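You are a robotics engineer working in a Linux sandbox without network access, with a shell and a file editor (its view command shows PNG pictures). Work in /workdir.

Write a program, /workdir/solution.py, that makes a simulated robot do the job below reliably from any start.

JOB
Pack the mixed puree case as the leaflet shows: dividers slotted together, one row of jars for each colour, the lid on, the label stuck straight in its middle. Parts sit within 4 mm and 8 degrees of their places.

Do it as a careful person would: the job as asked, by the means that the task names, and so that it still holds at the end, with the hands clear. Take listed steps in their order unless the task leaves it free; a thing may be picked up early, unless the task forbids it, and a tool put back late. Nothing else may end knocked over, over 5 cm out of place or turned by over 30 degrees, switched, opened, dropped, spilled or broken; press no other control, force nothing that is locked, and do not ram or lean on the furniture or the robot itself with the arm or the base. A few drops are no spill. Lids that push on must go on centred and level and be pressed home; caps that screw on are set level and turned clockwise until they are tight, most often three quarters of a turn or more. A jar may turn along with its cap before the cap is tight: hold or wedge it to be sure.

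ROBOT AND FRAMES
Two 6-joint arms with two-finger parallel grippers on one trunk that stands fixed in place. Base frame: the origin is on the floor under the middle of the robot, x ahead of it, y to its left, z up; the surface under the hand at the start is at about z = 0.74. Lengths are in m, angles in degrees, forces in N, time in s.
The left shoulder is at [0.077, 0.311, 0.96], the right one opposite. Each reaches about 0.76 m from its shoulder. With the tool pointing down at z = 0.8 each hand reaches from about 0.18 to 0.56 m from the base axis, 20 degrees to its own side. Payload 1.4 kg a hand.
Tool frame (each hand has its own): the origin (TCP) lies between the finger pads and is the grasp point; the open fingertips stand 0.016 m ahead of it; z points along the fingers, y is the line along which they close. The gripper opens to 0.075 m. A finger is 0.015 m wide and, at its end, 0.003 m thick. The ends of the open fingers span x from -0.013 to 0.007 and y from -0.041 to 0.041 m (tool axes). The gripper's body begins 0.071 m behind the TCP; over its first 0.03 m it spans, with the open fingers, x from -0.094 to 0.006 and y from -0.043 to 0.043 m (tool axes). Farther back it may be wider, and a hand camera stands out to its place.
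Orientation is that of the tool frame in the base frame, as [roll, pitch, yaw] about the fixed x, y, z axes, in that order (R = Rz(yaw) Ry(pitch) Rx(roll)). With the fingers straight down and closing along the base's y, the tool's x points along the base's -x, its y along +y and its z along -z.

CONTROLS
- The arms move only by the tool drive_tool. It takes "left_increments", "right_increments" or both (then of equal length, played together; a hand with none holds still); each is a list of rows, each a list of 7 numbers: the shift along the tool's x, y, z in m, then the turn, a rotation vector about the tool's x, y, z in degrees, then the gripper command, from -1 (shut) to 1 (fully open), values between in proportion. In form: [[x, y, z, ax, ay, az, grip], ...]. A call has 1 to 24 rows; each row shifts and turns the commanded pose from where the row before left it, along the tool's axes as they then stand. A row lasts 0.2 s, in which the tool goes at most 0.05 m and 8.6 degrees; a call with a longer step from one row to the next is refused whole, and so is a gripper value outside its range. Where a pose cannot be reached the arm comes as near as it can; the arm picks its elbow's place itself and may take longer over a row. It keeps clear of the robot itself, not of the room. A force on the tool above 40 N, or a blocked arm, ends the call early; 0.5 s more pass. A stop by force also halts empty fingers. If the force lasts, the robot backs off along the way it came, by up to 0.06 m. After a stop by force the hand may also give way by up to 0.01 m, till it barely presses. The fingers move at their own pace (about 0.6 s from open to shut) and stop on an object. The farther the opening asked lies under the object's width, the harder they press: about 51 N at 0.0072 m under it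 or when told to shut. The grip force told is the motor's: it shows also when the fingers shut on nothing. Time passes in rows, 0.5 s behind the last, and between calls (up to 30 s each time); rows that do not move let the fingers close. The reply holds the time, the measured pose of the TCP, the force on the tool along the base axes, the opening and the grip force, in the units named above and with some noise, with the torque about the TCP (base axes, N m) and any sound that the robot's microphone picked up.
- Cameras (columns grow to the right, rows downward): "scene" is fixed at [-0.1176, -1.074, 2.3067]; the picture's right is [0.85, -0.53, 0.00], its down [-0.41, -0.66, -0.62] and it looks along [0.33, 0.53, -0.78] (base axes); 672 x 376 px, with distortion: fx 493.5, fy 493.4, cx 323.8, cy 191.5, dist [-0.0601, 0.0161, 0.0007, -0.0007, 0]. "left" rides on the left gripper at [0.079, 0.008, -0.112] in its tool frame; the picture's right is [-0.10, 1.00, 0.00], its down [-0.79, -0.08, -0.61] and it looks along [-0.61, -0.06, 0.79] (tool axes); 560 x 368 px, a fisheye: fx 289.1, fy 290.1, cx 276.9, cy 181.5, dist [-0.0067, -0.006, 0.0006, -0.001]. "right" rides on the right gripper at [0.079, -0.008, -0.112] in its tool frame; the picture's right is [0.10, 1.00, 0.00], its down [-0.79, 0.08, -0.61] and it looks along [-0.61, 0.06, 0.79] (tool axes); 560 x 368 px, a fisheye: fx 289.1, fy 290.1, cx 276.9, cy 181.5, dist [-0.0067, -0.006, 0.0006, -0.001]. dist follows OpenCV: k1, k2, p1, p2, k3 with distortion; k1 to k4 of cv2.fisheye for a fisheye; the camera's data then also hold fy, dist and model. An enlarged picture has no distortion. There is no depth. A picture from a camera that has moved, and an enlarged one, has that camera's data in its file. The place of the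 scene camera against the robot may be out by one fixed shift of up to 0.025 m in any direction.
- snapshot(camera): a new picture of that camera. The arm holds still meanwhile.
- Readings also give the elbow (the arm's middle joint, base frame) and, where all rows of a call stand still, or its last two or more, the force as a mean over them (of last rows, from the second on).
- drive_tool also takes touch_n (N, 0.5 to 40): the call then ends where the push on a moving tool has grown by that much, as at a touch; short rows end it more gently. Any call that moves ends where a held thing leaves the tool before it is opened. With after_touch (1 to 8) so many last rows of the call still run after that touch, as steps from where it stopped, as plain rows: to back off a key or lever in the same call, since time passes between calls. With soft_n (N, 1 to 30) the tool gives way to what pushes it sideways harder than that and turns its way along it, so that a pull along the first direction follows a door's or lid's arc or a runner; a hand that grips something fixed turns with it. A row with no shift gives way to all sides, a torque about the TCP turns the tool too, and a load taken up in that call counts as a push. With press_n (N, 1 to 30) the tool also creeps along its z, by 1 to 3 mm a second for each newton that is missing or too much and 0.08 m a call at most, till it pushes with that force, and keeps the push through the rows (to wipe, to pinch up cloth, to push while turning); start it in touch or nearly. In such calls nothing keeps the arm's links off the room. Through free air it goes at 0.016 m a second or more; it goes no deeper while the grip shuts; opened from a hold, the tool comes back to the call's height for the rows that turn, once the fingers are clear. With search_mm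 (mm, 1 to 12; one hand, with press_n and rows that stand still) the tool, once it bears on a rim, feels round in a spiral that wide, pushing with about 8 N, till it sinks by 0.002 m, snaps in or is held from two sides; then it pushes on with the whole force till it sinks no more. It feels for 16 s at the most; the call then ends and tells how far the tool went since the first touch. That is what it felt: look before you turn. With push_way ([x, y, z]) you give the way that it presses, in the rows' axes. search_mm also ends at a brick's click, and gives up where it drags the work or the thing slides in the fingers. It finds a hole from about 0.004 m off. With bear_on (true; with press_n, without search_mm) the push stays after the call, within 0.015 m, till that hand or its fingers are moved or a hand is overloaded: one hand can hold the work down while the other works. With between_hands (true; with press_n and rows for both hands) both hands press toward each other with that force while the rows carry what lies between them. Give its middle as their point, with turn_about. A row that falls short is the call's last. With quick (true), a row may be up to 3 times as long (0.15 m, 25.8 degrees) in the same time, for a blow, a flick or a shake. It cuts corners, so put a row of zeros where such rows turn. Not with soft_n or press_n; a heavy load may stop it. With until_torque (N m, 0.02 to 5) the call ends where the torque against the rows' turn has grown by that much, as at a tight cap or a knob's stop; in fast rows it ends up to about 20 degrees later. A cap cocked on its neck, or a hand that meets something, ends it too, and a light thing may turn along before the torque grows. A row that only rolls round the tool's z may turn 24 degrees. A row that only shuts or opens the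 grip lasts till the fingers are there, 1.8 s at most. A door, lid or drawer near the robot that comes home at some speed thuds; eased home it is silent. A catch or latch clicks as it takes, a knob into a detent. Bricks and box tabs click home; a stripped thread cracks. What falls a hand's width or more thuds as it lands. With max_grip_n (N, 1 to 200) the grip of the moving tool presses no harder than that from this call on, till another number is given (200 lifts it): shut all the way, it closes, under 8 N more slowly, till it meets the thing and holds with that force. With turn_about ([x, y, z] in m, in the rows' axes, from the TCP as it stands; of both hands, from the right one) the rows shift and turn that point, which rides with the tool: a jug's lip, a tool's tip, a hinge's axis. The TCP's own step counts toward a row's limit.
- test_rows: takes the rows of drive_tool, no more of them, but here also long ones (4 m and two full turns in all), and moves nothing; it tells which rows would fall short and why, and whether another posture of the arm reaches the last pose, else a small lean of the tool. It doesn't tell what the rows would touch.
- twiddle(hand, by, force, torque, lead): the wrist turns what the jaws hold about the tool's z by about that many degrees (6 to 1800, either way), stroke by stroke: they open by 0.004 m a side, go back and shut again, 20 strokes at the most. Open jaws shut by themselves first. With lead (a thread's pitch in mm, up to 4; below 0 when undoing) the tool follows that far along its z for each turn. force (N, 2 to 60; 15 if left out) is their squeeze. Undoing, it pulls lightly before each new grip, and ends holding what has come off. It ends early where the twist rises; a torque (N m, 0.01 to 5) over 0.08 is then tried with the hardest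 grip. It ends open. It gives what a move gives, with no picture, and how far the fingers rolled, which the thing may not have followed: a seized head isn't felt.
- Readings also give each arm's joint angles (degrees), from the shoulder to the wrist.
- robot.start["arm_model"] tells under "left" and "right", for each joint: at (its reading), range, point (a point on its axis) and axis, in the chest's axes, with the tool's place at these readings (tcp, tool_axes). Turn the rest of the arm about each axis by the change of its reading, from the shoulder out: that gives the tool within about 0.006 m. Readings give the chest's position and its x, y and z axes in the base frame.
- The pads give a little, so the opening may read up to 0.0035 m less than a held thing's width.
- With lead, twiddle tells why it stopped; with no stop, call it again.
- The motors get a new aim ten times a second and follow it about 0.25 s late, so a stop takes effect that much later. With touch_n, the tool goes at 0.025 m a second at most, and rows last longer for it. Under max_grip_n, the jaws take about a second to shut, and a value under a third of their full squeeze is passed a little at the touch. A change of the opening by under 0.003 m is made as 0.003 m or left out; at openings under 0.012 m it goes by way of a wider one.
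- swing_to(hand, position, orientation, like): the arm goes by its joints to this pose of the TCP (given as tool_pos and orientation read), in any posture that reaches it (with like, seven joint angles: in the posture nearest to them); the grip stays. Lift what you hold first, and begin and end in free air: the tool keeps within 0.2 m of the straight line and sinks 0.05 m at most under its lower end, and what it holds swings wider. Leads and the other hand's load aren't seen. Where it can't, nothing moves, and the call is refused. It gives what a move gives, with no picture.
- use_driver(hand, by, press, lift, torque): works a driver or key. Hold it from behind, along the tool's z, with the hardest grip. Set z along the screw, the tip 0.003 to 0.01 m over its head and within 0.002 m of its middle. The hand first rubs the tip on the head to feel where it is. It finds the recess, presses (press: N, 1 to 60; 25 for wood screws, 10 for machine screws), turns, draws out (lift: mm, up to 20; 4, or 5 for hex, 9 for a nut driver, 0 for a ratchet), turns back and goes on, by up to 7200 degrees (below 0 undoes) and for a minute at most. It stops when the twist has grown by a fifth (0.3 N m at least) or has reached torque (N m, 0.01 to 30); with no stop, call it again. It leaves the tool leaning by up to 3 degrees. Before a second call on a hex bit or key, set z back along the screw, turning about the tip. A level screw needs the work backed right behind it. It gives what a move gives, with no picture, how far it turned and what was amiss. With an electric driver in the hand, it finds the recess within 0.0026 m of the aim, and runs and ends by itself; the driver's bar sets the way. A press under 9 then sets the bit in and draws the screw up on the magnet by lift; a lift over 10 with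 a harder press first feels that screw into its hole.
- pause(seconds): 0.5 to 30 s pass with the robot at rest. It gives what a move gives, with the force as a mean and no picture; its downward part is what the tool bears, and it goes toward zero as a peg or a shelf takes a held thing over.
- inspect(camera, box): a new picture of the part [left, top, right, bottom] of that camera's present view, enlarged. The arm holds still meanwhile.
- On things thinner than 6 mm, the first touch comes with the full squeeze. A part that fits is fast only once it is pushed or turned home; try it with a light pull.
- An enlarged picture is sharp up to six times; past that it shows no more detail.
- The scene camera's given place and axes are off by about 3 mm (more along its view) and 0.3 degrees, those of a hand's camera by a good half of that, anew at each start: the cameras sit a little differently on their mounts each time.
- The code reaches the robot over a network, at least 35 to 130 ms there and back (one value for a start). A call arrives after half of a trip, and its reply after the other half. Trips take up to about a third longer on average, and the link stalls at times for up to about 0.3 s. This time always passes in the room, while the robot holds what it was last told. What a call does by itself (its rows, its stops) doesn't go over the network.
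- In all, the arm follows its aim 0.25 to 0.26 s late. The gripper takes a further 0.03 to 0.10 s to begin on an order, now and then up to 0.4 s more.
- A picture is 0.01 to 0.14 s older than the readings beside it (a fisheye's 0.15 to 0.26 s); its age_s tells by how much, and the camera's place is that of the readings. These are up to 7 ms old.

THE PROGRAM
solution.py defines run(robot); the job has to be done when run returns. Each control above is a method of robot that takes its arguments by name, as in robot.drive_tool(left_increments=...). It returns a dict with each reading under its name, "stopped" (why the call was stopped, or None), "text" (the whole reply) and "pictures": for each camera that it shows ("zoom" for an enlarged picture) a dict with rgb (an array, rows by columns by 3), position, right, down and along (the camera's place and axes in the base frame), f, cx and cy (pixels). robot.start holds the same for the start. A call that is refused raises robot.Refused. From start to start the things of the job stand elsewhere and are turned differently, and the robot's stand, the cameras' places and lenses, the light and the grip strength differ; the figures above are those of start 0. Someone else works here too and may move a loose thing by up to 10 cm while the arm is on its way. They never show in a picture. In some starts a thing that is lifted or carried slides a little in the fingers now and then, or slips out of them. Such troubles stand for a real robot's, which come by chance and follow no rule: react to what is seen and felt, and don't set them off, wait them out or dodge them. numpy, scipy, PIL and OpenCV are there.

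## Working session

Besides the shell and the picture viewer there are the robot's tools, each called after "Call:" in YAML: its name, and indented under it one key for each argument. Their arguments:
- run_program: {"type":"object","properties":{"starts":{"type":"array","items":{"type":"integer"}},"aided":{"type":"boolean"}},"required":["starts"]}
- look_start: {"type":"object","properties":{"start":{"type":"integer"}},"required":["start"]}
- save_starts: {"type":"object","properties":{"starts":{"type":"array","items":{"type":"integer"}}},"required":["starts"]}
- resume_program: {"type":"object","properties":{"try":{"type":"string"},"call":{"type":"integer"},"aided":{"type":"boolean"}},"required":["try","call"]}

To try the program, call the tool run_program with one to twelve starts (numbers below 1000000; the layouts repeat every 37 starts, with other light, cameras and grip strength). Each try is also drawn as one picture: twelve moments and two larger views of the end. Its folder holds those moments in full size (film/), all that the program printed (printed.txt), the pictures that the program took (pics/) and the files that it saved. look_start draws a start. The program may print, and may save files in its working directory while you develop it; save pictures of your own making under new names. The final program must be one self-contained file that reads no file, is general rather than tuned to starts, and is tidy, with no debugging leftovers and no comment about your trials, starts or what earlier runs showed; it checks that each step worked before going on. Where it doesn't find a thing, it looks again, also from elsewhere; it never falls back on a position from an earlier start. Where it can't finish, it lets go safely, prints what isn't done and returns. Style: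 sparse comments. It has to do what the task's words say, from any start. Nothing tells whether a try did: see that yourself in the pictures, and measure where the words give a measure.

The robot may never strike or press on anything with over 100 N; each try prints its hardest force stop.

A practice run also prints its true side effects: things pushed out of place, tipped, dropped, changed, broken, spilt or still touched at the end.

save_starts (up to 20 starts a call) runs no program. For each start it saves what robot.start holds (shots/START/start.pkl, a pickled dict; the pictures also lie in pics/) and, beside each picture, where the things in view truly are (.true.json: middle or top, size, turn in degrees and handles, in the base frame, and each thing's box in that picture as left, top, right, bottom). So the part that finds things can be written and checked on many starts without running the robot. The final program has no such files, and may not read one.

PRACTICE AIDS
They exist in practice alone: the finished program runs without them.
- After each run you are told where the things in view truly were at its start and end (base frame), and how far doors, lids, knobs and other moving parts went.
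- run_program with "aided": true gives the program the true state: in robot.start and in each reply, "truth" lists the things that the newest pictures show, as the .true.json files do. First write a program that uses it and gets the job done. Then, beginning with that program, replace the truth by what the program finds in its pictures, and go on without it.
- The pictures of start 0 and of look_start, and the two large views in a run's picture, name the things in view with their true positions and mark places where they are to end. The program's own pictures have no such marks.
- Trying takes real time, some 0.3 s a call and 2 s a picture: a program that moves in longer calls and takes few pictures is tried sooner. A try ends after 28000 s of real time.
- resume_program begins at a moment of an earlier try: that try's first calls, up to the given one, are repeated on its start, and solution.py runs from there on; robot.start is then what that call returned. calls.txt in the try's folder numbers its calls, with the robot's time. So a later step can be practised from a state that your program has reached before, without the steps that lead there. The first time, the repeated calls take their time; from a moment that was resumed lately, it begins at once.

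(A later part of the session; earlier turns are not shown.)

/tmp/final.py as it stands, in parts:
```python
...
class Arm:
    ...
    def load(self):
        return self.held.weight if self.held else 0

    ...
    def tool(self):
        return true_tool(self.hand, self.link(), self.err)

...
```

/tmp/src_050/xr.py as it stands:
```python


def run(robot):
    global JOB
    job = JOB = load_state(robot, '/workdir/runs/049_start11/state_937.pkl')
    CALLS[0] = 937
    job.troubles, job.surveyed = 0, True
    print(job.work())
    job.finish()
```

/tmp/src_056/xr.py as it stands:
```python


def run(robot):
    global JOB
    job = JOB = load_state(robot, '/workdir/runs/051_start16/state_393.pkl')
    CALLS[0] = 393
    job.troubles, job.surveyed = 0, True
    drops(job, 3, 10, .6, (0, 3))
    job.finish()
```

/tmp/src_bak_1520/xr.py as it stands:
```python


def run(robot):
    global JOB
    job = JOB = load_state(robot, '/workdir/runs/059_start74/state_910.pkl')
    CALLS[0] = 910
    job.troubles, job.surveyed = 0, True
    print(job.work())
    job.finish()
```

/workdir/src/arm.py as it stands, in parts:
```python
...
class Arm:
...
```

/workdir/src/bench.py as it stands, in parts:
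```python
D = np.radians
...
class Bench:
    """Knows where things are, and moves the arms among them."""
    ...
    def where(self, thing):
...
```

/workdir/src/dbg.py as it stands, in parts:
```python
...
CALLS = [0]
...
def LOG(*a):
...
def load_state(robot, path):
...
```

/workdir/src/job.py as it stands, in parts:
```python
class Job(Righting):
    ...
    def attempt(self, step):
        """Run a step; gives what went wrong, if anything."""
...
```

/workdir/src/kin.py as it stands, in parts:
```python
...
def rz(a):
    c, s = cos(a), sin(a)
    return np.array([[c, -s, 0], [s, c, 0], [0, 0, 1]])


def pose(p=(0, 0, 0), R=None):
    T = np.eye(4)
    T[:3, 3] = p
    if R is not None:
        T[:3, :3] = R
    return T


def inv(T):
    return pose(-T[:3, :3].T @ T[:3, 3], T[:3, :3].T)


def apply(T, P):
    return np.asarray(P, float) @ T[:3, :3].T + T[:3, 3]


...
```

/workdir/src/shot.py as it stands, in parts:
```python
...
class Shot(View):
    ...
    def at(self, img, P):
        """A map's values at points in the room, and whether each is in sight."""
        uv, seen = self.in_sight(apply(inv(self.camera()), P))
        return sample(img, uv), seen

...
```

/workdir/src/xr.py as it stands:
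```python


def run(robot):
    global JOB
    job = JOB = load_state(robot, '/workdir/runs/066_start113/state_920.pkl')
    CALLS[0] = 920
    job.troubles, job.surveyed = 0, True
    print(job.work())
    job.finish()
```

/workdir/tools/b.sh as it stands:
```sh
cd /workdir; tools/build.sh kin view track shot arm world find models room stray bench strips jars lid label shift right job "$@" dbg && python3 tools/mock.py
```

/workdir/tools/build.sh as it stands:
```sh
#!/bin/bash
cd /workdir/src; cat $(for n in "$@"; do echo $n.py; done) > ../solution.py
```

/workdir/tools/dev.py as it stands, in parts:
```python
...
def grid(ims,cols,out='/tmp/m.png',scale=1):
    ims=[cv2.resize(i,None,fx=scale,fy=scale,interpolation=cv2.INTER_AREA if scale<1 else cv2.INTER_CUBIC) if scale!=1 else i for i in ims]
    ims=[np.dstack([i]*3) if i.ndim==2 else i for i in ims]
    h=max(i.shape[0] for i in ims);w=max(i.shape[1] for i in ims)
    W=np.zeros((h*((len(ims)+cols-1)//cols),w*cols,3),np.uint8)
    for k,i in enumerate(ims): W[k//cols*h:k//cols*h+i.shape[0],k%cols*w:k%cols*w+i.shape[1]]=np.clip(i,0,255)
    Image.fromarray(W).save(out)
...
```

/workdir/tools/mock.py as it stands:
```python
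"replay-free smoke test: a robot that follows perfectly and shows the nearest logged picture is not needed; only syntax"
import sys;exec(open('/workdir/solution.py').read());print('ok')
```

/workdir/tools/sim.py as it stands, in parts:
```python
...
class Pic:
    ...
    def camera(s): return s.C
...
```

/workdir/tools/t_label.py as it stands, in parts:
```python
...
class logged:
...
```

```bash
cd /workdir; sed -n 1,150p src/models.py
```

```text
def block(x0, x1, y0, y1, z0, z1):
    return np.array([[x0 + x1, y0 + y1, z0 + z1], [x1 - x0, y1 - y0, z1 - z0]]) / 2


def mix(shot, weights):
    return shot.rgb @ np.float32(weights)


class Thing:
    """A thing's edges for the cameras and its solids for the hands, in its own frame."""
    z, strong, noise, enough, weight = TABLE, .25, 1., 30, 0.
    lift, likely, near, share, least, odd, slack = 0., .3, 1., .7, .6, 5., 1.

    def maps(self, shot):
        return [shot.blue]

    def facing(self, eye):
        """The sine of the angle under which an eye sees what there is to measure."""
        return eye[2] / np.linalg.norm(eye)


class Case(Thing):
    name, pattern, level, yaws = 'case', CASE_PATTERN, .815, range(0, 180, 5)
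    A, B, H, FLOOR, PITCH = .1125, .084, .075, .004, .057
    OUTER, likely, least, odd = (.1205, .088), .22, .68, 3.3
    solids = [block(-.1205, .1205, -.088, .088, 0, FLOOR), block(-.1205, .1205, B, .088, 0, H),
              block(-.1205, .1205, -.088, -B, 0, H), block(A, .1205, -.088, .088, 0, H), block(-.1205, -A, -.088, .088, 0, H)]

    def edges(self, eye):
        a, b, h = self.A, self.B, self.H
        E = [edge([-a + .004, s * b, h], [a - .004, s * b, h], [0, s, 0]) for s in (1, -1)]
        E += [edge([s * a, y0, h], [s * a, y1, h], [s, 0, 0]) for s in (1, -1)
              for y0, y1 in ((-b + .003, -.035), (-.021, .021), (.035, b - .003))]
        return np.concatenate(E)


class Strip(Thing):
    """The origin is the middle of the top edge."""
    enough, weight, width, slid = 12, .01, .0023, False

    def __init__(self, index):
        self.index, self.long = index, index < 2
        self.name = f'{"long" if self.long else "short"} strip {index + 1 - 2 * (not self.long)}'
        self.a, self.h = (.115, .048) if self.long else (.0825, .05)
        self.in_rack = pose([0, RACK[index][0], .008 + self.h])
        self.solids = [block(-self.a, self.a, -.0015, .0015, -self.h, 0)]

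    def top(self):
        cuts = [-.111, -.064, -.05, -.007, .007, .05, .064, .111] if self.long else [-.079, .079]
        return np.concatenate([edge([x0, 0, 0], [x1, 0, 0], [0, 1, 0], 0, .003) for x0, x1 in zip(cuts[::2], cuts[1::2])])

    def held(self, first, shot, T):
        """The strip's pose in the hand: flat between the pads, its side measured on its top edge. Notes a slide."""
        line = [(x, 0) for x in np.arange(-self.a - .002, self.a + .003, .001)]
        line += product((-self.a, self.a), np.arange(-.02, 0, .001))
        points = np.array([[x, y, z] for x, z in line for y in np.linspace(-.0022, .0022, 5)])
        self.slid = slide(first, shot, T, points, self.maps) is not T
        across = np.array([0, np.sign(T[1, 1]), 0])
        along = T[:3, 0] * [1, 0, 1] / np.hypot(T[0, 0], T[2, 0])
        T = inv(shot.mount) @ pose(T[:3, 3] * [1, 0, 1], np.c_[along, across, np.cross(along, across)])
        fit = track(shot, T, self.top(), [shot.blue], shot.free, np.diag([.3, 1, .3, 1, 1, 5]) ** 2 * 1e-6)
        LOG('held', self.name, fit)
        return shot.mount @ (fit['T'] if fit and fit['share'] > .6 else T)

    def facing(self, eye):
        return min(abs(eye[1]), eye[2]) / np.linalg.norm(eye)

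    def shows_top(self, shot, T, spread):
        """Whether the picture has the top edge where pose T has it, within about a spread of heights."""
        cov = np.diag([.001, .0007, spread, .002, spread / self.a, .005]) ** 2
        fit = track(shot, inv(shot.camera()) @ T, self.top(), [shot.blue], shot.free, cov)
        LOG('top', self.name, fit)
        return bool(fit) and fit['share'] > .5 and fit['count'] >= 10 and fit['odd'] < 3.2

    def ends(self, eye, depth):
        E = []
        for s in (1, -1):
            y = np.sign(eye[1]) * (.0015 if s * eye[0] < self.a else -.0015)
            E.append(edge([s * self.a, y, -.004], [s * self.a, y, -depth], [-s, 0, 0], 1, step=.003))
        return np.concatenate(E)

    def edges(self, eye):
        return np.r_[self.top(), self.ends(eye, .03)]

    def maps(self, shot):
        return [shot.blue, 1.5 * mix(shot, [1, 0, -1])]


class Face(Thing):
    """The side of a held strip, told from what lies behind it by its colour below the fingertips."""
    name, strong = 'face', .2

    def __init__(self, strip, T, in_hand):
        self.a, self.h = strip.a, strip.h
        xs = np.clip(inv(in_hand)[0, 3] + np.linspace(-.035, .035, 29), .008 - self.a, self.a - .008)
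        self.patch = apply(T @ in_hand, [[x, 0, z] for x in xs for z in (-.024, -.03, -.036)])

    def edges(self, eye):
        a, h, y = self.a, self.h, np.sign(eye[1]) * .0015
        E = [edge([.003 - a, y, z], [a - .003, y, z], [0, 0, side]) for z, side in ((0, -1), (-h, 1))]
        return np.concatenate(E + [edge([s * a, y, -.003], [s * a, y, .003 - h], [-s, 0, 0], step=.002) for s in (1, -1)])

    def maps(self, shot):
        log = np.log(shot.rgb + .08)
        d = log - np.median(sample(log, shot.project(apply(inv(shot.camera()), self.patch))), 0)
        return [-.5 * np.log(.1 + np.sqrt(d.mean(2) ** 2 + 18 * d.var(2)))]


def moved(E, T):
    return np.c_[apply(T, E[:, :3]), E[:, 3:6] @ T[:3, :3].T, E[:, 6:9] @ T[:3, :3].T, E[:, 9:]]


class Rack(Thing):
    name, level, yaws = 'rack', .797, range(-140, -40, 3)
    solids = [block(-.078, .078, -.078, .078, 0, .008), block(-.058, .058, -.073, .073, 0, .026)]
    GROUND, enough, share, maps = (.125, .09), 15, .86, Strip.maps

    def __init__(self, strips):
        self.strips = list(strips)

    @property
    def pattern(self):
        lines = [RACK[strip.index] for strip in self.strips]
        return [('line', 2, [(-a, a, y - .002, y + .002) for y, a in lines]),
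                ('line', -1, [(-.08, .08, y + .008, y + .022) for y, _ in RACK[:4]]),
                ('brown', .5, [(-.075, .075, lines[0][0] - .01, lines[-1][0] + .01)]),
                ('line', -.7, [(x, x + .024, y - .003, y + .003) for y, a in lines for x in (a + .006, -a - .03)])]

    def edges(self, eye):
        return np.concatenate([moved(s.edges(apply(inv(s.in_rack), eye)), s.in_rack) for s in self.strips])


class Jar(Thing):
    PROFILE = [(.068, 0), (.068, .021), (.0665, .022), (.055, .022), (.046, .0255), (.004, .0255), (0, .022), (0, 0)]
    ROUND = np.array([rz(t)[:, 0] for t in np.linspace(0, 2 * np.pi, 48, endpoint=False)])
    HUES = {'purple': (.6, -1), 'green': (-1, .4), 'orange': (1, .1)}
    strong, noise, slack, enough, weight, width = .15, 1.5, 1.5, 16, .17, .044
    solids, hull = [block(-.02, .02, -.02, .02, 0, .068)], block(-.0255, .0255, -.0255, .0255, 0, .068)

    def __init__(self, colour, index):
        self.colour, self.name = colour, f'{colour} jar {index + 1}'

    def edges(self, eye):
        out, round_ = self.ROUND, self.ROUND @ rz(np.pi / 2).T
        E = [np.c_[r * out + [0, 0, z], round_, -out, np.zeros((48, 2))] for z, r in self.PROFILE[1:-1]]
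        for z0, z1, r in ((.056, .066, .022), (.006, .036, .0255)):
            for s in (1, -1):
                a = np.arctan2(eye[1], eye[0]) + s * np.arccos(min(1, r / np.hypot(*eye[:2])))
```

```bash
cd /workdir; cat src/dbg.py; sed -n 470,560p runs/075_start73/calls.txt | cut -c1-160 | sed -n 1,14p; cat tools/t_label.py | head -30; cat src/xq.py
```

```text
import pickle, traceback, warnings
warnings.simplefilter("ignore")
np.set_printoptions(precision=1, suppress=True, linewidth=200)
SHOTS = []
CALLS = [0]
class Counted:
    def __init__(s, robot): s._r = robot; s.start = robot.start; s.Refused = robot.Refused
    def __getattr__(s, k):
        f = getattr(s._r, k)
        def g(**kw):
            r = f(**kw); CALLS[0] += 1
            return r
        return g
def LOG(*a):
    out = []
    if a[0] == 'text' and not a[1]: return
    if a[0] == 'job': globals()['JOB'] = a[1]; return
    if a[0] == 'state': save_state(a[1], 'state_%d.pkl' % CALLS[0]); a = ('state', len(a[1].undone()))
    for x in a:
        if isinstance(x, dict): out.append('n%d/%d odd%.1f' % (x['count'], round(x['count'] / max(x['share'], 1e-3)), x['odd']))
        elif isinstance(x, np.ndarray) and x.shape == (4, 4): out.append('(%.4f %.4f %.4f|%s)' % (*x[:3, 3], Rot.from_matrix(x[:3, :3]).as_euler('xyz', degrees=True)))
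        elif isinstance(x, tuple): out.append('(' + ' '.join('%.3g' % v for v in x) + ')')
        elif isinstance(x, (float, np.floating)): out.append('%.4g' % x)
        else: out.append(str(x))
    if a[0] == 'check' and a[3] is None or a[0] == 'way': return
    with open('log.txt', 'a') as f: f.write('#%d/%d ' % (len(SHOTS), CALLS[0]) + ' '.join(out) + '\n')
def _picture(self, arm):
    reply = self.robot.snapshot(camera=arm.hand)
    q0 = arm.q.copy()
    s = Shot(reply['pictures'][arm.hand], arm)
    SHOTS.append(dict(q0=q0, q=arm.q.copy(), tag='', truth=reply.get('truth'), tool=arm.tool(), in_hand=arm.in_hand, hand=arm.hand, pic=s.pic, opening=arm.opening, link=s.link, mount=arm.mount, err=arm.err.copy(),
                      held={h: (a.held.name, a.tool() @ a.in_hand) for h, a in self.arms.items() if a.held},
                      things={t.name: self.where(t) for t in self.standing + list(self.packed) + list(self.strays)}))
    return s
Bench.picture = _picture
MOVES = []
_follow = Arm.follow
def _f(self, path, *a, **k):
    q0, way = self.q.copy(), self.way.copy()
    _follow(self, path, *a, **k)
    MOVES.append(dict(hand=self.hand, k=len(SHOTS), n=len(path), q0=q0, way0=way, way=self.way.copy(), q=self.q.copy(), want=path[-1] - self.play, cmd=ik(self.hand, self.cmd)[0], w=self.held.weight if self.held else 0, bias=self.bias.copy(), fr=self.friction.copy()))
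Arm.follow = _f
_init = Shot.__init__
def _shot(self, pic, arm):
    _init(self, pic, arm); self.pic = pic
Shot.__init__ = _shot
def save_state(job, path):
    n = lambda t: t and t.name
    arms = {h: {k: (n(v) if k == 'held' else v) for k, v in vars(a).items() if k not in ('robot', 'first', 'partner')} for h, a in job.arms.items()}
    pickle.dump(dict(arms=arms, cal=(job.cal.slots, job.cal.x, job.cal.P), standing=[n(t) for t in job.standing], rack=[n(t) for t in job.rack.strips],
                     packed={n(t): T for t, T in job.packed.items()}, strays={n(t): T for t, T in job.strays.items()}, rest={k: v for k, v in vars(job).items() if isinstance(v, (np.ndarray, float, int))}), open(path, 'wb'))
def load_state(robot, path):
    S = pickle.load(open(path, 'rb'))
    def init(a, robot, hand): a.robot = robot; a.first = None; vars(a).update(S['arms'][hand]); a.correct(a.err)
    Arm.__init__ = init
    job = Job(robot); job.jars = [Jar(c, i) for c in Jar.HUES for i in range(4)]
    by = {t.name: t for t in job.jars + job.strips + [job.case, job.rack, job.lid, job.label]}; by[None] = None
    job.cal.slots, job.cal.x, job.cal.P = S['cal']; vars(job).update(S['rest'])
    if job.lid_on: job.lid.z = job.lid.level = .818
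    job.standing = [by[n] for n in S['standing']]; job.rack.strips = [by[n] for n in S['rack']]; job.packed = {by[n]: T for n, T in S['packed'].items()}
    job.strays = {by[n]: T for n, T in S.get('strays', {}).items()}
    for a in job.arms.values(): a.held = by[a.held]
    return job
_run = run
def run(robot):
    try: _run(Counted(robot))
    except Exception: LOG(traceback.format_exc()); print(traceback.format_exc().splitlines()[-1][:150])
    if 'JOB' in globals(): save_state(JOB, 'state.pkl')
    pickle.dump(dict(log=SHOTS, moves=MOVES, truth=robot.start.get('truth')), open('log.pkl', 'wb'))
470 823.1 s drive_tool
471 824.0 s drive_tool
472 825.0 s drive_tool
473 826.0 s drive_tool
474 827.0 s drive_tool
475 828.6 s drive_tool
476 830.4 s drive_tool
477 831.3 s drive_tool
478 832.3 s drive_tool
479 833.3 s drive_tool
480 834.3 s drive_tool
481 835.2 s drive_tool
482 836.2 s drive_tool
483 837.2 s drive_tool
from dev import *
g=load('kin','view','track','shot','arm','world','find','models','room');globals().update(g)
class logged:
    def __init__(s,path): s.L=pickle.load(open(path if '/' in path else f'/workdir/runs/{path}/log.pkl','rb'))['log']
    def __len__(s): return len(s.L)
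    def __getitem__(s,k):
        if isinstance(k,slice): return (s[i] for i in range(*k.indices(len(s.L))))
        e=s.L[k];a=FakeArm(e['hand'],e['mount']);a.opening=e['opening'];a.q=e['link'].copy();a.err=e['err'][:18]
        if len(e['err'])>18: a.q+=e['err'][18:]*(a.q-[0,.4,1.4,1.,1.57,0])
        t=Shot(e['pic'],a);t.e=e;return t
def top(s,c,z,half=.08,res=.0004):
    x,y=np.meshgrid(np.arange(half,-half,-res),np.arange(half,-half,-res),indexing='ij')
    P=np.stack([x+c[0],y+c[1],0*x+z],-1);v,seen=s.at(s.raw.astype(np.float32),P);return v*(.3+.7*seen[...,None])
if __name__=='__main__':
    ims=[]
    import re
    for st in (3,0,13):
        S=logged(f'/workdir/runs/015_start{st}/log.pkl')
        c=[float(v) for v in re.search(r'label \S+ \((\S+) (\S+)',open(f'/workdir/runs/015_start{st}/log.txt').read()).groups()]
        print(st,len(S),c)
        ims+=[top(s,c,.815,.08,.0006) for s in S[-4:]]
    grid(ims,4)


_plan, _fetch, _held = Dividers.plan_strip, Dividers.fetch_strip, Strip.held
FORCED = {}
def plan_strip(self, strip):
    grips = _plan(self, strip)
    if not FORCED.get('on') or not grips: return grips
    rng = np.random.default_rng(int(abs(self.robot.start['right_tool_pos'][0]) * 1e4) + strip.index)
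    for turn in rng.permutation([3, 5, 8, 11, 14, -3, -5, -8, -11, -14]):
        G = inv(pivoted(inv(grips[0]), D(turn)))
        T = self.where(strip) @ G
        if self.reaches(self.right, T, .045, .01) and self.fits(self.right, self.room(self.right, [strip], alone=True), T, .02, .002):
            FORCED['turn'] = D(turn)
            LOG('note', 'forced', strip.name, turn)
            return [G]
    return grips
def fetch_strip(self, strip):
    FORCED.update(on=True, turn=0)
    try: _fetch(self, strip)
    finally: FORCED['on'] = False
    arm = self.right
    self.strip_grip = arm.in_hand = pivoted(arm.in_hand, -FORCED['turn'])
    arm.first = arm.first[0], arm.in_hand
    FORCED['slid'] = True
def held(self, first, shot, T):
    T = _held(self, first, shot, T)
    if FORCED.pop('slid', False): self.slid = True
    return T
Dividers.plan_strip, Dividers.fetch_strip, Strip.held = plan_strip, fetch_strip, held
```

```bash
cd /workdir; cat tools/res.sh; python - <<'E'
import json,glob
f=sorted(glob.glob('shots/*/pics/*scene.true.json'))[0]
d=json.load(open(f)); L=d if isinstance(d,list) else d.get('things',d)
print(L[:2])
E
ls runs/075_start73/ | tr '\n' ' '; cd tools; cat > t_grips.py <<'E'
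import pickle,glob,re,numpy as np,sys,collections
rows=[]
for d in sorted(glob.glob('/workdir/runs/0[6-9]*_start*')):
    n=int(d.split('/')[-1][:3])
    if n<62 or n in (71,72,73,74): continue
    try: L=pickle.load(open(d+'/log.pkl','rb'))['log'];txt=open(d+'/log.txt').read()
    except Exception: continue
    seen=set()
    for e in L:
        h=e['held'].get('right')
        if h and 'long' in h[0] and e['hand']=='right' and h[0] not in seen:
            seen.add(h[0]);G=np.linalg.inv(e['in_hand'])
            tip=G@np.array([0,0,.016,1])
            tilt=np.degrees(np.arccos(-G[2,2]))
            c=len(re.findall('note caught '+h[0],txt));t=len(re.findall('trouble the '+h[0]+' is caught',txt))
            rows.append((round(abs(tip[0])*100),round(tilt/5)*5,c,t,d.split('/')[-1]))
S=collections.defaultdict(list)
for b,t,c,tr,d in rows:S[b,t].append((c,tr,d))
for k in sorted(S): print(k,len(S[k]),'with catch',sum(c>0 for c,_,_ in S[k]),'trouble',[d for _,t,d in S[k] if t])
E
time python t_grips.py
```

```text
#!/bin/bash
# res.sh RUN CALL [python statements] : solution.py resumes from that saved state
cat > /workdir/src/xr.py <<EOF


def run(robot):
    global JOB
    job = JOB = load_state(robot, '/workdir/runs/$1/state_$2.pkl')
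    CALLS[0] = $2
    job.troubles, job.surveyed = 0, True
    ${3:-print(job.work())}
    job.finish()
EOF
/workdir/tools/b.sh xt xr
[{'name': 'puree case', 'centre': [0.484, -0.066, 0.777], 'size': [0.241, 0.176, 0.075], 'yaw': -89.0, 'tilt': 0, 'foot_top_z': [0.74, 0.815], 'box': [287, 171, 358, 237]}, {'name': 'long divider strip', 'centre': [0.332, -0.307, 0.772], 'size': [0.23, 0.003, 0.048], 'yaw': -94.0, 'tilt': 0, 'foot_top_z': [0.748, 0.796], 'box': [306, 237, 338, 292]}]
calls.txt film film.png log.pkl log.txt pics printed.txt solution.py state.pkl state_0.pkl state_137.pkl state_159.pkl state_162.pkl state_284.pkl state_417.pkl state_518.pkl state_640.pkl state_654.pkl state_662.pkl state_670.pkl state_79.pkl (2, 5) 2 with catch 0 trouble []
(2, 15) 109 with catch 6 trouble ['064_start57']
(2, 20) 3 with catch 1 trouble []
(2, 30) 1 with catch 0 trouble []
(2, 35) 3 with catch 1 trouble ['070_start36']
(2, 40) 3 with catch 1 trouble []
(2, 45) 1 with catch 0 trouble []
(3, 15) 5 with catch 3 trouble ['066_start114', '075_start73']
(3, 20) 1 with catch 1 trouble []
(3, 25) 2 with catch 0 trouble []
(3, 40) 2 with catch 0 trouble []
(3, 45) 1 with catch 1 trouble []
real	0m4.058s
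user	0m1.484s
sys	0m1.864s
```

```bash
cd /workdir; cat src/xt.py | head -45; grep -n "" runs/075_start73/calls.txt | sed -n '326,336p'; python - <<'E'
import pickle
L=pickle.load(open('/workdir/runs/075_start73/log.pkl','rb'))
print(L.keys())
E
```

```text
def drops(job, seed, n, over=.6, wrong=()):
    rng = np.random.default_rng(seed)
    for k in range(n):
        jars = [j for j in job.jars if j in job.standing and job.picks(j)]
        if not jars: break
        jar = jars[rng.integers(len(jars))]
        (arm, tilt), way = min(job.picks(jar).items(), key=lambda kv: kv[1][0])
        def drop():
            job.lift_jar(arm, jar, way[1], tilt)
            if k in wrong:
                cells = [(c, w) for col in Jar.HUES if col != jar.colour for c in job.open_cells(col) for key, w in job.puts(c) if key == (arm, tilt)]
                if cells:
                    c, w = cells[rng.integers(len(cells))]
                    LOG('note', 'WRONG CELL', jar.name, c[:2, 3] * 1e3)
                    job.cell_jar(arm, jar, c, *w[1:])
                    del job.packed[jar]
                    return
            for _ in range(200):
                if rng.random() < over:
                    P, lean = apply(job.where(job.case), [rng.uniform(-.11, .11), rng.uniform(-.085, .085), .09]), 0
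                else:
                    spots = job.free_spots(jar)
                    P, lean = spots[rng.integers(len(spots))] + [*rng.normal(0, .008, 2), .05], D(rng.choice([-45, 45]))
                H = carrying(arm.in_hand, P, radial(arm.hand, P) + rng.uniform(-1.5, 1.5), lean)
                if job.allows(arm, job.room(arm), H, .06, .01): break
            job.travel(arm, H)
            LOG('note', 'DROP', k, jar.name, P * 1e3, lean)
            job.let_go(arm, .066)
        job.troubles = 0
        out = [job.attempt(drop)]
        job.troubles, why = 1, True
        for _ in range(5):
            why = why and job.attempt(job.take_stock)
            missing = [j for j in job.jars if j not in job.standing and j not in job.packed]
            if not why and not missing: break
            why = why or (job.attempt(job.next_step()) if job.strays or job.left.held or job.right.held else 'missing')
            out.append(why)
            job.troubles += bool(why)
        LOG('note', 'RESULT', k, out, len(job.packed))
        if missing: break
326:326 633.1 s drive_tool
327:327 634.1 s drive_tool
328:328 635.1 s drive_tool
329:329 636.7 s drive_tool
330:330 638.1 s drive_tool
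331:331 639.0 s drive_tool
332:332 640.0 s drive_tool
333:333 641.0 s drive_tool
334:334 642.0 s drive_tool
335:335 643.0 s drive_tool
336:336 643.9 s drive_tool
dict_keys(['log', 'moves', 'truth'])
```

```bash
cd /workdir; cat > src/xu.py <<'E'


def truth_note(job, tag):
    reply = job.robot.snapshot(camera='scene')
    T = reply.get('truth') or []
    case = [t for t in T if t['name'] == 'puree case']
    if not case: return
    c, yaw = np.array(case[0]['centre']), D(case[0]['yaw'])
    out = []
    for t in T:
        if 'strip' in t['name'] and 'holder' not in t['name'] and np.linalg.norm(np.array(t['centre'])[:2] - c[:2]) < .1:
            out.append('%s yaw%+.0f tilt%s ft%s' % (rz(-yaw) @ (np.array(t['centre']) - c) * 1e3, (t['yaw'] - case[0]['yaw'] + 90) % 180 - 90, t['tilt'], t['foot_top_z']))
    arm = job.right
    mine = inv(job.where(job.case)) @ arm.tool() @ arm.in_hand @ pose([0, 0, -.024])
    LOG('TRUTH', tag, case[0]['centre'], case[0]['yaw'], case[0]['tilt'], out[-1:], 'mine', (mine[:3, 3] - [0, 0, .037]) * 1e3, Rot.from_matrix(mine[:3, :3]).as_euler('xyz', degrees=True))
_follow2 = Arm.follow
WATCH = [False]
def _f2(self, path, *a, **k):
    _follow2(self, path, *a, **k)
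    if WATCH[0] and self.held and self.hand == 'right':
        WATCH[0] += 1
        if WATCH[0] % 2 == 0 or len(path) > 1: truth_note(JOB, len(path))
Arm.follow = _f2
_lu = Bench.line_up
def _lu2(self, arm):
    _lu(self, arm); WATCH[0] = 1
Bench.line_up = _lu2
E
cat > src/xr.py <<'E'


def run(robot):
    global JOB
    job = JOB = load_state(robot, '/workdir/runs/075_start73/state_284.pkl')
    CALLS[0] = 284
    job.troubles, job.surveyed = 0, True
    why = job.attempt(job.pack_strip)
    if why:
        job.troubles = 1
        job.attempt(job.get_clear)
E
tools/b.sh xu xr
```

```text
ok
```

Call:
resume_program:
  try: "075_start73"
  call: 284
  aided: true

```text
start 73: the program ran to its end; ended at 656 s after 86 calls; force stops 0; side effects: none; picture: runs/076_start73/film.png
truly, at the start (base frame, m): puree case middle [0.578, -0.075, 0.777], turned -90.0 degrees; long divider strip middle [0.354, -0.326, 0.772], turned -84.0 degrees; long divider strip middle [0.383, -0.323, 0.772], turned -84.0 degrees; short divider strip middle [0.413, -0.319, 0.773], turned -84.0 degrees; short divider strip middle [0.443, -0.316, 0.773], turned -84.0 degrees; short divider strip middle [0.473, -0.313, 0.773], turned -84.0 degrees; puree jar middle [0.651, 0.407, 0.774], turned -66.0 degrees; puree jar middle [0.58, 0.309, 0.774], turned -178.0 degrees; puree jar middle [0.377, 0.129, 0.774], turned -66.0 degrees; puree jar middle [0.541, 0.098, 0.774], turned 167.0 degrees; puree jar middle [0.482, 0.183, 0.774], turned -91.0 degrees; puree jar middle [0.654, 0.096, 0.774], turned 19.0 degrees; puree jar middle [0.485, 0.306, 0.774], turned 146.0 degrees; puree jar middle [0.403, -0.108, 0.774], turned -109.0 degrees; puree jar middle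 [0.382, 0.464, 0.774], turned -148.0 degrees; puree jar middle [0.387, 0.216, 0.774], turned -51.0 degrees
truly, at the end (base frame, m): puree case middle [0.549, -0.042, 0.777], turned -91.0 degrees; long divider strip middle [0.578, -0.042, 0.77], turned 89.0 degrees; long divider strip middle [0.521, -0.04, 0.77], turned 90.0 degrees; short divider strip middle [0.412, -0.319, 0.773], turned -84.0 degrees; short divider strip middle [0.442, -0.316, 0.773], turned -84.0 degrees; short divider strip middle [0.471, -0.313, 0.773], turned -84.0 degrees; puree jar middle [0.651, 0.407, 0.774], turned -66.0 degrees; puree jar middle [0.58, 0.309, 0.774], turned -178.0 degrees; puree jar middle [0.377, 0.129, 0.774], turned -66.0 degrees; puree jar middle [0.386, 0.362, 0.774], turned -136.0 degrees; puree jar middle [0.482, 0.183, 0.774], turned -91.0 degrees; puree jar middle [0.513, 0.401, 0.774], turned 51.0 degrees; puree jar middle [0.485, 0.306, 0.774], turned 146.0 degrees; puree jar middle [0.403, -0.108, 0.774], turned -109.0 degrees; puree jar middle [0.382, 0.464, 0.774], turned -148.0 degrees; puree jar middle [0.387, 0.216, 0.774], turned -51.0 degrees
```

```bash
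cd /workdir; cut -c1-190 runs/076_start73/log.txt
```

```text
#1/287 check right rack n139/141 odd1.8
#2/290 check right rack n130/130 odd0.6
#4/298 slide [-0.2 -0.1  0.3] 0.5159 0.5235
#4/298 held long strip 2 n9/9 odd0.1
#5/300 slide [ 0.  -0.1  0.3] 0.4442 0.4494
#5/300 held long strip 2 n9/9 odd0.1
#5/300 check right case n86/86 odd0.7
#5/302 TRUTH 2 [0.551, -0.044, 0.777] -91 0 ['[ -3.5 -26.1  80. ] yaw+0 tilt6 ft[0.821, 0.892]'] mine [ 0.9 26.7 78.6] [-0.1 -5.3 -0.1]
#5/303 sink 76.1 [-2.6  0.3  1. ]
#5/305 TRUTH 1 [0.551, -0.044, 0.777] -91 0 ['[ -1.6 -25.   77. ] yaw+0 tilt6 ft[0.818, 0.89]'] mine [-1.  25.4 76.2] [-0.2 -5.4  0. ]
#5/305 sink 74.5 [-3.2  0.3  1.6]
#5/306 sink 71.8 [-2.1  0.9  1.3]
#5/308 TRUTH 1 [0.551, -0.044, 0.777] -91 0 ['[ -1.5 -27.   74. ] yaw+0 tilt6 ft[0.816, 0.886]'] mine [-0.7 27.8 72.9] [-0.3 -5.1  0. ]
#5/308 sink 71.8 [-0.8  0.1 -0.1]
#5/309 sink 66.6 [1.5 4.1 2.2]
#5/311 TRUTH 1 [0.551, -0.044, 0.777] -91 0 ['[ -1.5 -27.   70. ] yaw+0 tilt6 ft[0.81, 0.883]'] mine [-1.1 28.  67.3] [ 0.1 -5.7 -0.2]
#5/311 sink 65.1 [-0.1  0.2  1.5]
#5/312 sink 64.3 [-1.1  0.2 -0.8]
#5/314 TRUTH 1 [0.551, -0.044, 0.777] -91 0 ['[ -0.5 -28.   63. ] yaw+0 tilt5 ft[0.806, 0.875]'] mine [-2.1 28.8 61.8] [ 0.  -5.  -0.1]
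#5/314 sink 60.9 [ 0.6  1.5 -0.3]
#5/316 TRUTH 7 [0.551, -0.044, 0.777] -91 0 ['[ -1.5 -26.   59. ] yaw+0 tilt2 ft[0.809, 0.862]'] mine [-0.9 27.3 56.2] [-0.7 -0.7 -0.1]
#5/318 TRUTH 3 [0.551, -0.043, 0.777] -91 0 ['[ -1.6 -25.   59. ] yaw+0 tilt1 ft[0.81, 0.862]'] mine [ 0.4 26.  56.2] [-0.6 -0.3 -0.1]
#5/319 sink 65.2 [-2.4 -0.8 -6. ]
#5/321 TRUTH 1 [0.551, -0.043, 0.777] -91 0 ['[ -1.6 -25.   59. ] yaw+0 tilt1 ft[0.81, 0.862]'] mine [ 0.4 25.9 56.2] [-0.6 -0.3 -0.1]
#5/321 sink 65.2 [-2.4 -0.8 -6. ]
#5/322 sink 64.9 [-2.3 -0.8 -5.7]
#5/322 note caught long strip 2 0.06487 0
#5/324 TRUTH 3 [0.551, -0.043, 0.777] -91 0 ['[ -1.5 -28.   59. ] yaw+0 tilt0 ft[0.812, 0.86]'] mine [-0.2 28.5 56.7] [-0.1  0.6  0.1]
#5/326 TRUTH 2 [0.55, -0.043, 0.777] -91 0 ['[ -0.5 -31.   59. ] yaw+0 tilt1 ft[0.812, 0.86]'] mine [-2.1 31.8 58.3] [ 0.7  0.4 -0.1]
#5/328 TRUTH 1 [0.55, -0.043, 0.777] -91 0 ['[ -1.5 -31.   59. ] yaw+0 tilt1 ft[0.811, 0.861]'] mine [-0.5 32.1 58.2] [0.6 0.3 0.1]
#5/331 TRUTH 1 [0.55, -0.043, 0.777] -91 0 ['[ -1.5 -31.   59. ] yaw+0 tilt1 ft[0.811, 0.861]'] mine [-1.1 32.1 58.3] [0.5 0.3 0. ]
#5/332 sink 66.9 [0.3 0.2 0.3]
#5/334 TRUTH 1 [0.55, -0.042, 0.777] -91 0 ['[ -1.5 -30.   59. ] yaw+0 tilt1 ft[0.81, 0.861]'] mine [-0.1 30.5 57.4] [-0.2 -0.2  0. ]
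#5/334 sink 66.4 [-0.5 -0.4 -3.1]
#5/335 sink 56.6 [ 1.  -0.7  3.8]
#5/337 TRUTH 1 [0.548, -0.041, 0.777] -91 0 ['[  0.5 -28.   48. ] yaw+0 tilt0 ft[0.801, 0.85]'] mine [ 0.2 32.4 46.6] [0.1 0.2 0.1]
#5/337 sink 55.6 [ 1.3 -0.8  0.7]
#5/338 sink 54.6 [ 1.3 -0.1  1. ]
#5/340 TRUTH 1 [0.548, -0.041, 0.777] -91 0 ['[  0.5 -29.   41. ] yaw+0 tilt1 ft[0.794, 0.843]'] mine [-1.4 32.5 39.1] [ 0.7  0.3 -0.1]
#5/340 sink 48.1 [1.2 0.8 3.6]
#5/341 sink 47.4 [-0.8 -2.   0.2]
#5/343 TRUTH 1 [0.549, -0.041, 0.777] -91 0 ['[ -1.5 -28.   38. ] yaw+0 tilt1 ft[0.79, 0.841]'] mine [ 0.9 30.8 37.2] [0.2 0.  0.1]
#5/343 sink 46.2 [-0.3 -1.4  1.2]
#5/344 sink 43.6 [-0.2 -1.  -0.2]
#5/346 TRUTH 1 [0.549, -0.041, 0.777] -91 0 ['[  0.5 -28.   31. ] yaw+0 tilt1 ft[0.782, 0.833]'] mine [-0.8 30.5 29.4] [-0.4 -0.3  0.1]
#5/346 sink 38.4 [-0.3  0.4  1.1]
#5/347 sink 37.8 [ 1.1 -1.7 -2.3]
#5/349 TRUTH 1 [0.549, -0.041, 0.777] -91 0 ['[ -0.5 -28.   30. ] yaw+0 tilt1 ft[0.782, 0.832]'] mine [ 0.3 31.  27.2] [-0.2  0.1 -0.1]
#5/349 sink 36.2 [ 0.1 -0.8 -0.8]
#5/350 sink 27.7 [1.4 0.  3.7]
#5/352 TRUTH 1 [0.548, -0.041, 0.777] -91 0 ['[  0.5 -28.   21. ] yaw+0 tilt0 ft[0.773, 0.823]'] mine [-0.7 32.2 18.4] [-0.1  0.2  0.2]
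#5/352 sink 27.4 [ 1.2  0.2 -0. ]
#5/353 sink 26.5 [-0.2  0.7 -3.1]
#5/355 TRUTH 1 [0.548, -0.042, 0.777] -91 0 ['[  0.5 -28.   10. ] yaw+1 tilt0 ft[0.763, 0.812]'] mine [-0.9 32.3  8. ] [-0.3  0.4  0.4]
#5/355 sink 17.0 [1.4 0.3 3.5]
#5/356 sink 16.6 [ 1.   1.4 -0.1]
#5/358 TRUTH 1 [0.548, -0.042, 0.777] -91 0 ['[  0.5 -28.   10. ] yaw+0 tilt0 ft[0.762, 0.812]'] mine [-2.  31.9  7.5] [-0.1  0.3  0.1]
#5/358 sink 16.5 [1.  1.4 0. ]
#5/359 sink 11.7 [1.2 1.3 4.8]
#5/361 TRUTH 1 [0.547, -0.042, 0.777] -91 0 ['[  1.5 -29.   -2. ] yaw+0 tilt1 ft[0.751, 0.8]'] mine [-2.3 34.1 -2.7] [ 0.6  0.3 -0.1]
#5/361 sink 6.3 [2.9 1.7 5.4]
#5/362 sink 5.7 [ 1.7 -0.2  0.6]
#5/364 TRUTH 1 [0.549, -0.041, 0.777] -91 0 ['[ -0.5 -28.   -4. ] yaw+0 tilt1 ft[0.748, 0.798]'] mine [-0.  31.1 -6.7] [0.1 0.2 0.1]
#5/364 sink 2.3 [ 0.1 -0.6  3.3]
#5/365 sink 0.6 [-0.1 -0.1  1.1]
#6/370 check right case n96/96 odd1.0
#6/370 top long strip 2 n34/34 odd0.7
```

```bash
cd /workdir; sed -n 758,916p runs/075_start73/log.txt | grep -E "sink|caught" | cut -d' ' -f2- | sed 's/sink //' | tr -s ' ' | tr '\n' ';' | sed 's/note/\nnote/g'; echo; for r in 064_start57 066_start114 070_start36; do echo == $r; grep -E "caught" runs/$r/log.txt | cut -c1-100; done; grep -n "def slide" -A28 src/*.py | cut -d- -f3- | head -50
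```

```text
67.0 [3.8 2.9 0.7];65.6 [-1.7 1.7 1.3];57.6 [0.8 2.1 6.4];58.3 [-0.6 4. -4.8];57.8 [-0.4 3.5 -5.4];56.5 [-0.4 3.2 -4.7];55.1 [ 0.1 3.1 -4.6];55.6 [-0. 2.7 -6.5];51.4 [-4.3 -9.1 -1.8];50.7 [-3.7 -7.5 -1.1];50.5 [-4.1 -7.6 -0.9];47.7 [-3.9 -7.5 -2.1];46.9 [-3.4 -7.1 -1.3];46.8 [-3.7 -7.2 -1.2];44.8 [-4. -7.3 -3.2];42.3 [-2.7 -6.8 -3.5];42.4 [-3. -6.9 -6.1];42.5 [-3.3 -7. -6.1];41.9 [-3. -6.9 -5.5];
note caught long strip 2 0.04195 0;44.2 [-2.9 -2.6 0.5];44.7 [-2.9 -1.9 -0.5];42.7 [-3.5 -3.8 -2.6];41.7 [-3. -2.2 -1.5];42.5 [-2.2 -1.5 -2.3];40.0 [-4.5 -2.2 -3.6];39.0 [-3.6 -1.9 -5. ];38.4 [-3. -1.7 -5.4];37.5 [-2.5 -1.5 -5.1];
note caught long strip 2 0.03749 2.5;26.9 [1.5 2.5 7.4];23.5 [1.7 1.8 3.4];21.6 [1.5 1.8 1.3];21.0 [1.5 1.7 0.6];21.2 [ 0.8 3.2 -0.2];19.7 [ 0.8 0.7 -2.8];18.2 [ 1.1 2.1 -4.5];17.8 [ 0.9 2.6 -5.6];17.8 [ 0.8 2.9 -6. ];17.8 [ 0.3 3.2 -6. ];
note caught long strip 2 0.0178 -2.5;21.5 [-0.8 1.3 -0.6];21.1 [-0.7 -1. -0.3];19.2 [-0.9 0.2 -2.4];18.4 [-1. 0.5 -5.2];18.0 [-0.9 0.8 -5.6];19.6 [-2.2 0.9 -7.5];
note caught long strip 2 0.01956 5;22.5 [0.8 0.5 0.8];20.0 [ 1. 1.5 -0.7];19.8 [ 1. 1.8 -0.5];19.4 [ 1. 2. -0.1];18.7 [ 0.7 2.1 -3.4];17.9 [ 0.5 2.1 -5.2];16.9 [ 0.8 2.2 -5. ];
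note caught long strip 2 0.01694 -5;
note trouble the long strip 2 is caught on its way;54.3 [-5.9 -2.9 9.7];46.6 [-11.7 -9.9 -2. ];45.5 [-14. -4.7 -0.9];44.6 [-13.6 -6.1 -4. ];27.8 [ 1.6 0. 10.8];28.2 [ 0.9 0.5 -0.4];27.0 [ 0.6 1.1 -3.2];22.3 [ 0.7 1.2 -1.3];22.3 [-1.4 0.1 -5.4];22.1 [ 0.6 0.6 -5.8];21.5 [ 0.8 0.7 -5.4];
note caught long strip 2 0.02151 0;21.2 [3.7 3. 3.3];21.5 [ 2.7 4.8 -0.3];23.0 [-0.2 2.3 -1.8];21.7 [ 3.3 1.8 -4.4];23.6 [-0.8 4. -8. ];21.6 [-0.3 2.7 -4. ];20.3 [ 1.3 2.5 -4.7];20.0 [ 0.8 4.1 -5.8];20.4 [-0.2 2. -6.4];19.2 [ 1.7 2. -4.8];19.1 [ 1.1 3.5 -5.8];20.7 [-0.1 2.3 -7.6];19.3 [ 1.2 2.4 -4.6];20.0 [ 0.6 1.9 -6.7];18.8 [ 1.4 2.1 -4.8];18.6 [ 0.9 4.3 -5.8];20.1 [ 0.6 2.9 -7.5];18.6 [ 2.8 3.2 -4.5];19.8 [ 1.4 2.4 -7.2];20.0 [ 0.8 2.1 -6.2];18.9 [ 0.9 2.2 -4.8];19.0 [ 0.5 2. -6.1];17.6 [ 2.1 2.5 -4.6];19.2 [ 0.2 1.6 -7.6];20.0 [ 0.8 1.9 -6.8];18.9 [ 1.1 1.9 -4.9];18.4 [ 0.7 1.3 -5.5];18.1 [ 0.4 3.6 -5.7];17.3 [ 1.2 2.3 -5.2];
note caught long strip 2 0.01731 2.5;20.9 [-0.2 0.8 -0.5];20.4 [-0.6 -0.1 -4.1];19.9 [-1.4 -0.6 -5.4];18.2 [-0.7 -0.3 -4.3];17.2 [-0.3 -0.3 -5. ];17.1 [ 0.6 -0.3 -5.9];19.3 [-1.7 1.8 -8.3];
note caught long strip 2 0.01934 -2.5;21.9 [-0.8 2.4 0.9];22.0 [-0.9 2.3 -0.1];19.2 [ 0.1 2. -1.2];20.5 [-0.9 1.8 -2.5];18.8 [-0.2 1.1 -0.8];18.2 [-0. 1.2 -4.3];17.6 [ 0.2 1.3 -5.4];17.6 [ 0.3 1.3 -6. ];
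note caught long strip 2 0.01762 5;21.3 [-5.5 -4. 0.5];21.9 [ 1.2 1.1 -0.6];21.7 [-0.4 1. -0.4];20.5 [-1.4 -1.4 -3.2];19.7 [-2.3 -0.3 -5.2];19.4 [-1.8 -1.7 -5.7];18.1 [-1.4 -0.3 -4.7];18.9 [-1.8 -0.2 -6.8];19.5 [-2.9 -0.1 -6.6];18.6 [-2.3 -1. -5.2];
note caught long strip 2 0.01863 -5;
== 064_start57
#34/104 note caught long strip 1 0.06523 0
#34/113 note caught long strip 1 0.06393 2.5
#34/126 note caught long strip 1 0.06425 -2.5
#34/137 note caught long strip 1 0.06021 5
#34/151 note caught long strip 1 0.05504 -5
#34/152 note trouble the long strip 1 is caught on its way
#85/504 note caught purple jar 3 0.06452 [-1. -1.]
#85/513 note caught purple jar 3 0.06758 [-3.2 -3.7]
== 066_start114
#45/176 note caught long strip 2 0.06023 0
#45/191 note caught long strip 2 0.0567 2.5
#45/218 note caught long strip 2 0.03778 -2.5
#45/232 note caught long strip 2 0.03558 5
#45/242 note caught long strip 2 0.03677 -5
#45/243 note trouble the long strip 2 is caught on its way
== 070_start36
#41/133 note caught long strip 1 0.06145 0
#41/142 note caught long strip 1 0.0616 2.5
#41/160 note caught long strip 1 0.05134 -2.5
#41/172 note caught long strip 1 0.05062 5
#41/198 note caught long strip 1 0.03829 -5
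#41/199 note trouble the long strip 1 is caught on its way
#48/230 note caught long strip 1 0.03924 0
#48/242 note caught long strip 1 0.03779 2.5
#48/253 note caught long strip 1 0.03679 -2.5
#48/266 note caught long strip 1 0.03718 5
#48/279 note caught long strip 1 0.03757 -5
#48/280 note trouble the long strip 1 is caught on its way
#61/326 note caught long strip 1 0.05654 0
#61/335 note caught long strip 1 0.0568 2.5
#61/349 note caught long strip 1 0.05028 -2.5
#61/360 note caught long strip 1 0.04748 5
#61/370 note caught long strip 1 0.04632 -5
#61/371 note trouble the long strip 1 is caught on its way
#69/404 note caught long strip 1 0.06367 0
#69/415 note caught long strip 1 0.06114 2.5
#69/429 note caught long strip 1 0.05678 -2.5
#69/442 note caught long strip 1 0.05327 5
#69/451 note caught long strip 1 0.05344 -5
#69/452 note trouble the long strip 1 is caught on its way
#77/494 note caught long strip 1 0.01758 0
#77/504 note caught long strip 1 0.01642 2.5
#77/514 note caught long strip 1 0.01668 -2.5
#77/525 note caught long strip 1 0.01626 5
#77/534 note caught long strip 1 0.01591 -5
#77/535 note trouble the long strip 1 is caught on its way
src/shift.py:143:    def slide_case(self, case):
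        plan = self.plan_slide(case)
        if plan is None:
            raise Trouble('there is no way to slide the case')
        arm, G = plan
        self.park(arm.partner)
        self.cal.loosen('case')
        self.circle(arm, self.case, [(0, 33, .24)])
        C = self.where(self.case)
        LOG('note', 'slide', arm.hand, C, case, G)
        arm.fingers(WALL_JAWS)
        self.travel(arm, raised(C @ G, .04))
        C = self.last_look(arm, self.case, .35)
        arm.line(C @ G, .006)
        arm.settle(C @ G, .0015)
        learnt = arm.bias.copy(), arm.friction.copy()
        try:
            if not .001 < arm.fingers(0, 40, 4) < .012:
                raise Trouble('the fingers missed the wall of the case')
            lead = np.zeros(3)
            for _ in range(7):
                arm.line(shifted(case @ G, lead), .004)
                short = arm.miss(case @ G)[0] * [1, 1, 0]
                LOG('slid', arm.opening, short * 1e3, lead * 1e3)
                if np.linalg.norm(short) < .003 or short @ lead < 0:
                    break
                lead += short * min(1, .012 / np.linalg.norm(short))
        finally:
            arm.bias, arm.friction = learnt

src/shot.py:108:def slide(before, after, T, P, maps):
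    """How a held thing at T (tool axes) has slid between the pads, from its points P in two pictures."""
    def values(shot, blur, moves):
        uv = shot.project(np.array([apply(inv(shot.mount) @ move(*m) @ T, P) for m in moves]))
        details = [cv2.GaussianBlur(m, (0, 0), blur) - cv2.GaussianBlur(m, (0, 0), 3 * blur) for m in maps(shot)]
        v = np.tanh(np.hstack([sample(detail, uv) for detail in details]) / .08)
        return v / (np.linalg.norm(v, axis=1, keepdims=True) + 1e-6)

    def move(down, across, turn):
        shift = across * np.cross([0, 1, 0], T[:3, 2]) - down * T[:3, 2]
        return PAD @ pose(R=ry(turn)) @ inv(PAD) @ pose(shift)
    P = P[before.in_sight(apply(inv(before.mount) @ T, P))[1]]
    best, grid = np.array([.002, 0, 0]), np.mgrid[-5:8, -1:2, -10:11].reshape(3, -1).T * [.001, .0006, .03]
    for blur, span in ((1.3, 1), (.8, .2)):
        moves = np.r_[[[0, 0, 0]], best + span * grid]
        match = values(after, blur, moves) @ values(before, blur, moves[:1])[0]
        best = moves[np.argmax(match - .015 * np.hypot(1, np.linalg.norm(moves / [.003, .0005, .04], axis=1)))]
    LOG('slide', best * [1e3, 1e3, 57.3], match[0], match.max())
    if match.max() < .35:
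        return None
```

```bash
cd /workdir/tools; cat > /tmp/g.py <<'E'
from t_label import *
S=logged('075_start73')
ims=[]
for k in (69,70,78,79,89):
    s=S[k-1];C=s.e['things']['case']
    eye=apply(inv(C),s.camera()[:3,3])
    for sg in (1,-1):
        y,z=np.meshgrid(np.arange(-.05,.05,.00025),np.arange(.085,.0,-.00025))
        P=apply(C,np.stack([0*y+sg*.1125,y,z],-1).reshape(-1,3)).reshape(*y.shape,3)
        v,seen=s.at(s.raw.astype(np.float32),P)
        if seen.mean()>.7 and sg*eye[0]<.06: ims.append(np.clip(v*1.6,0,255 if v.max()>2 else 1));print(k,sg,eye)
grid(ims,4)
E
PYTHONPATH=. python /tmp/g.py
```

```text
Traceback (most recent call last):
  File "/tmp/g.py", line 1, in <module>
    from t_label import *
  File "/workdir/tools/t_label.py", line 1, in <module>
    from dev import *
  File "/workdir/tools/dev.py", line 2, in <module>
    import numpy as np,cv2
ModuleNotFoundError: No module named 'cv2'
```

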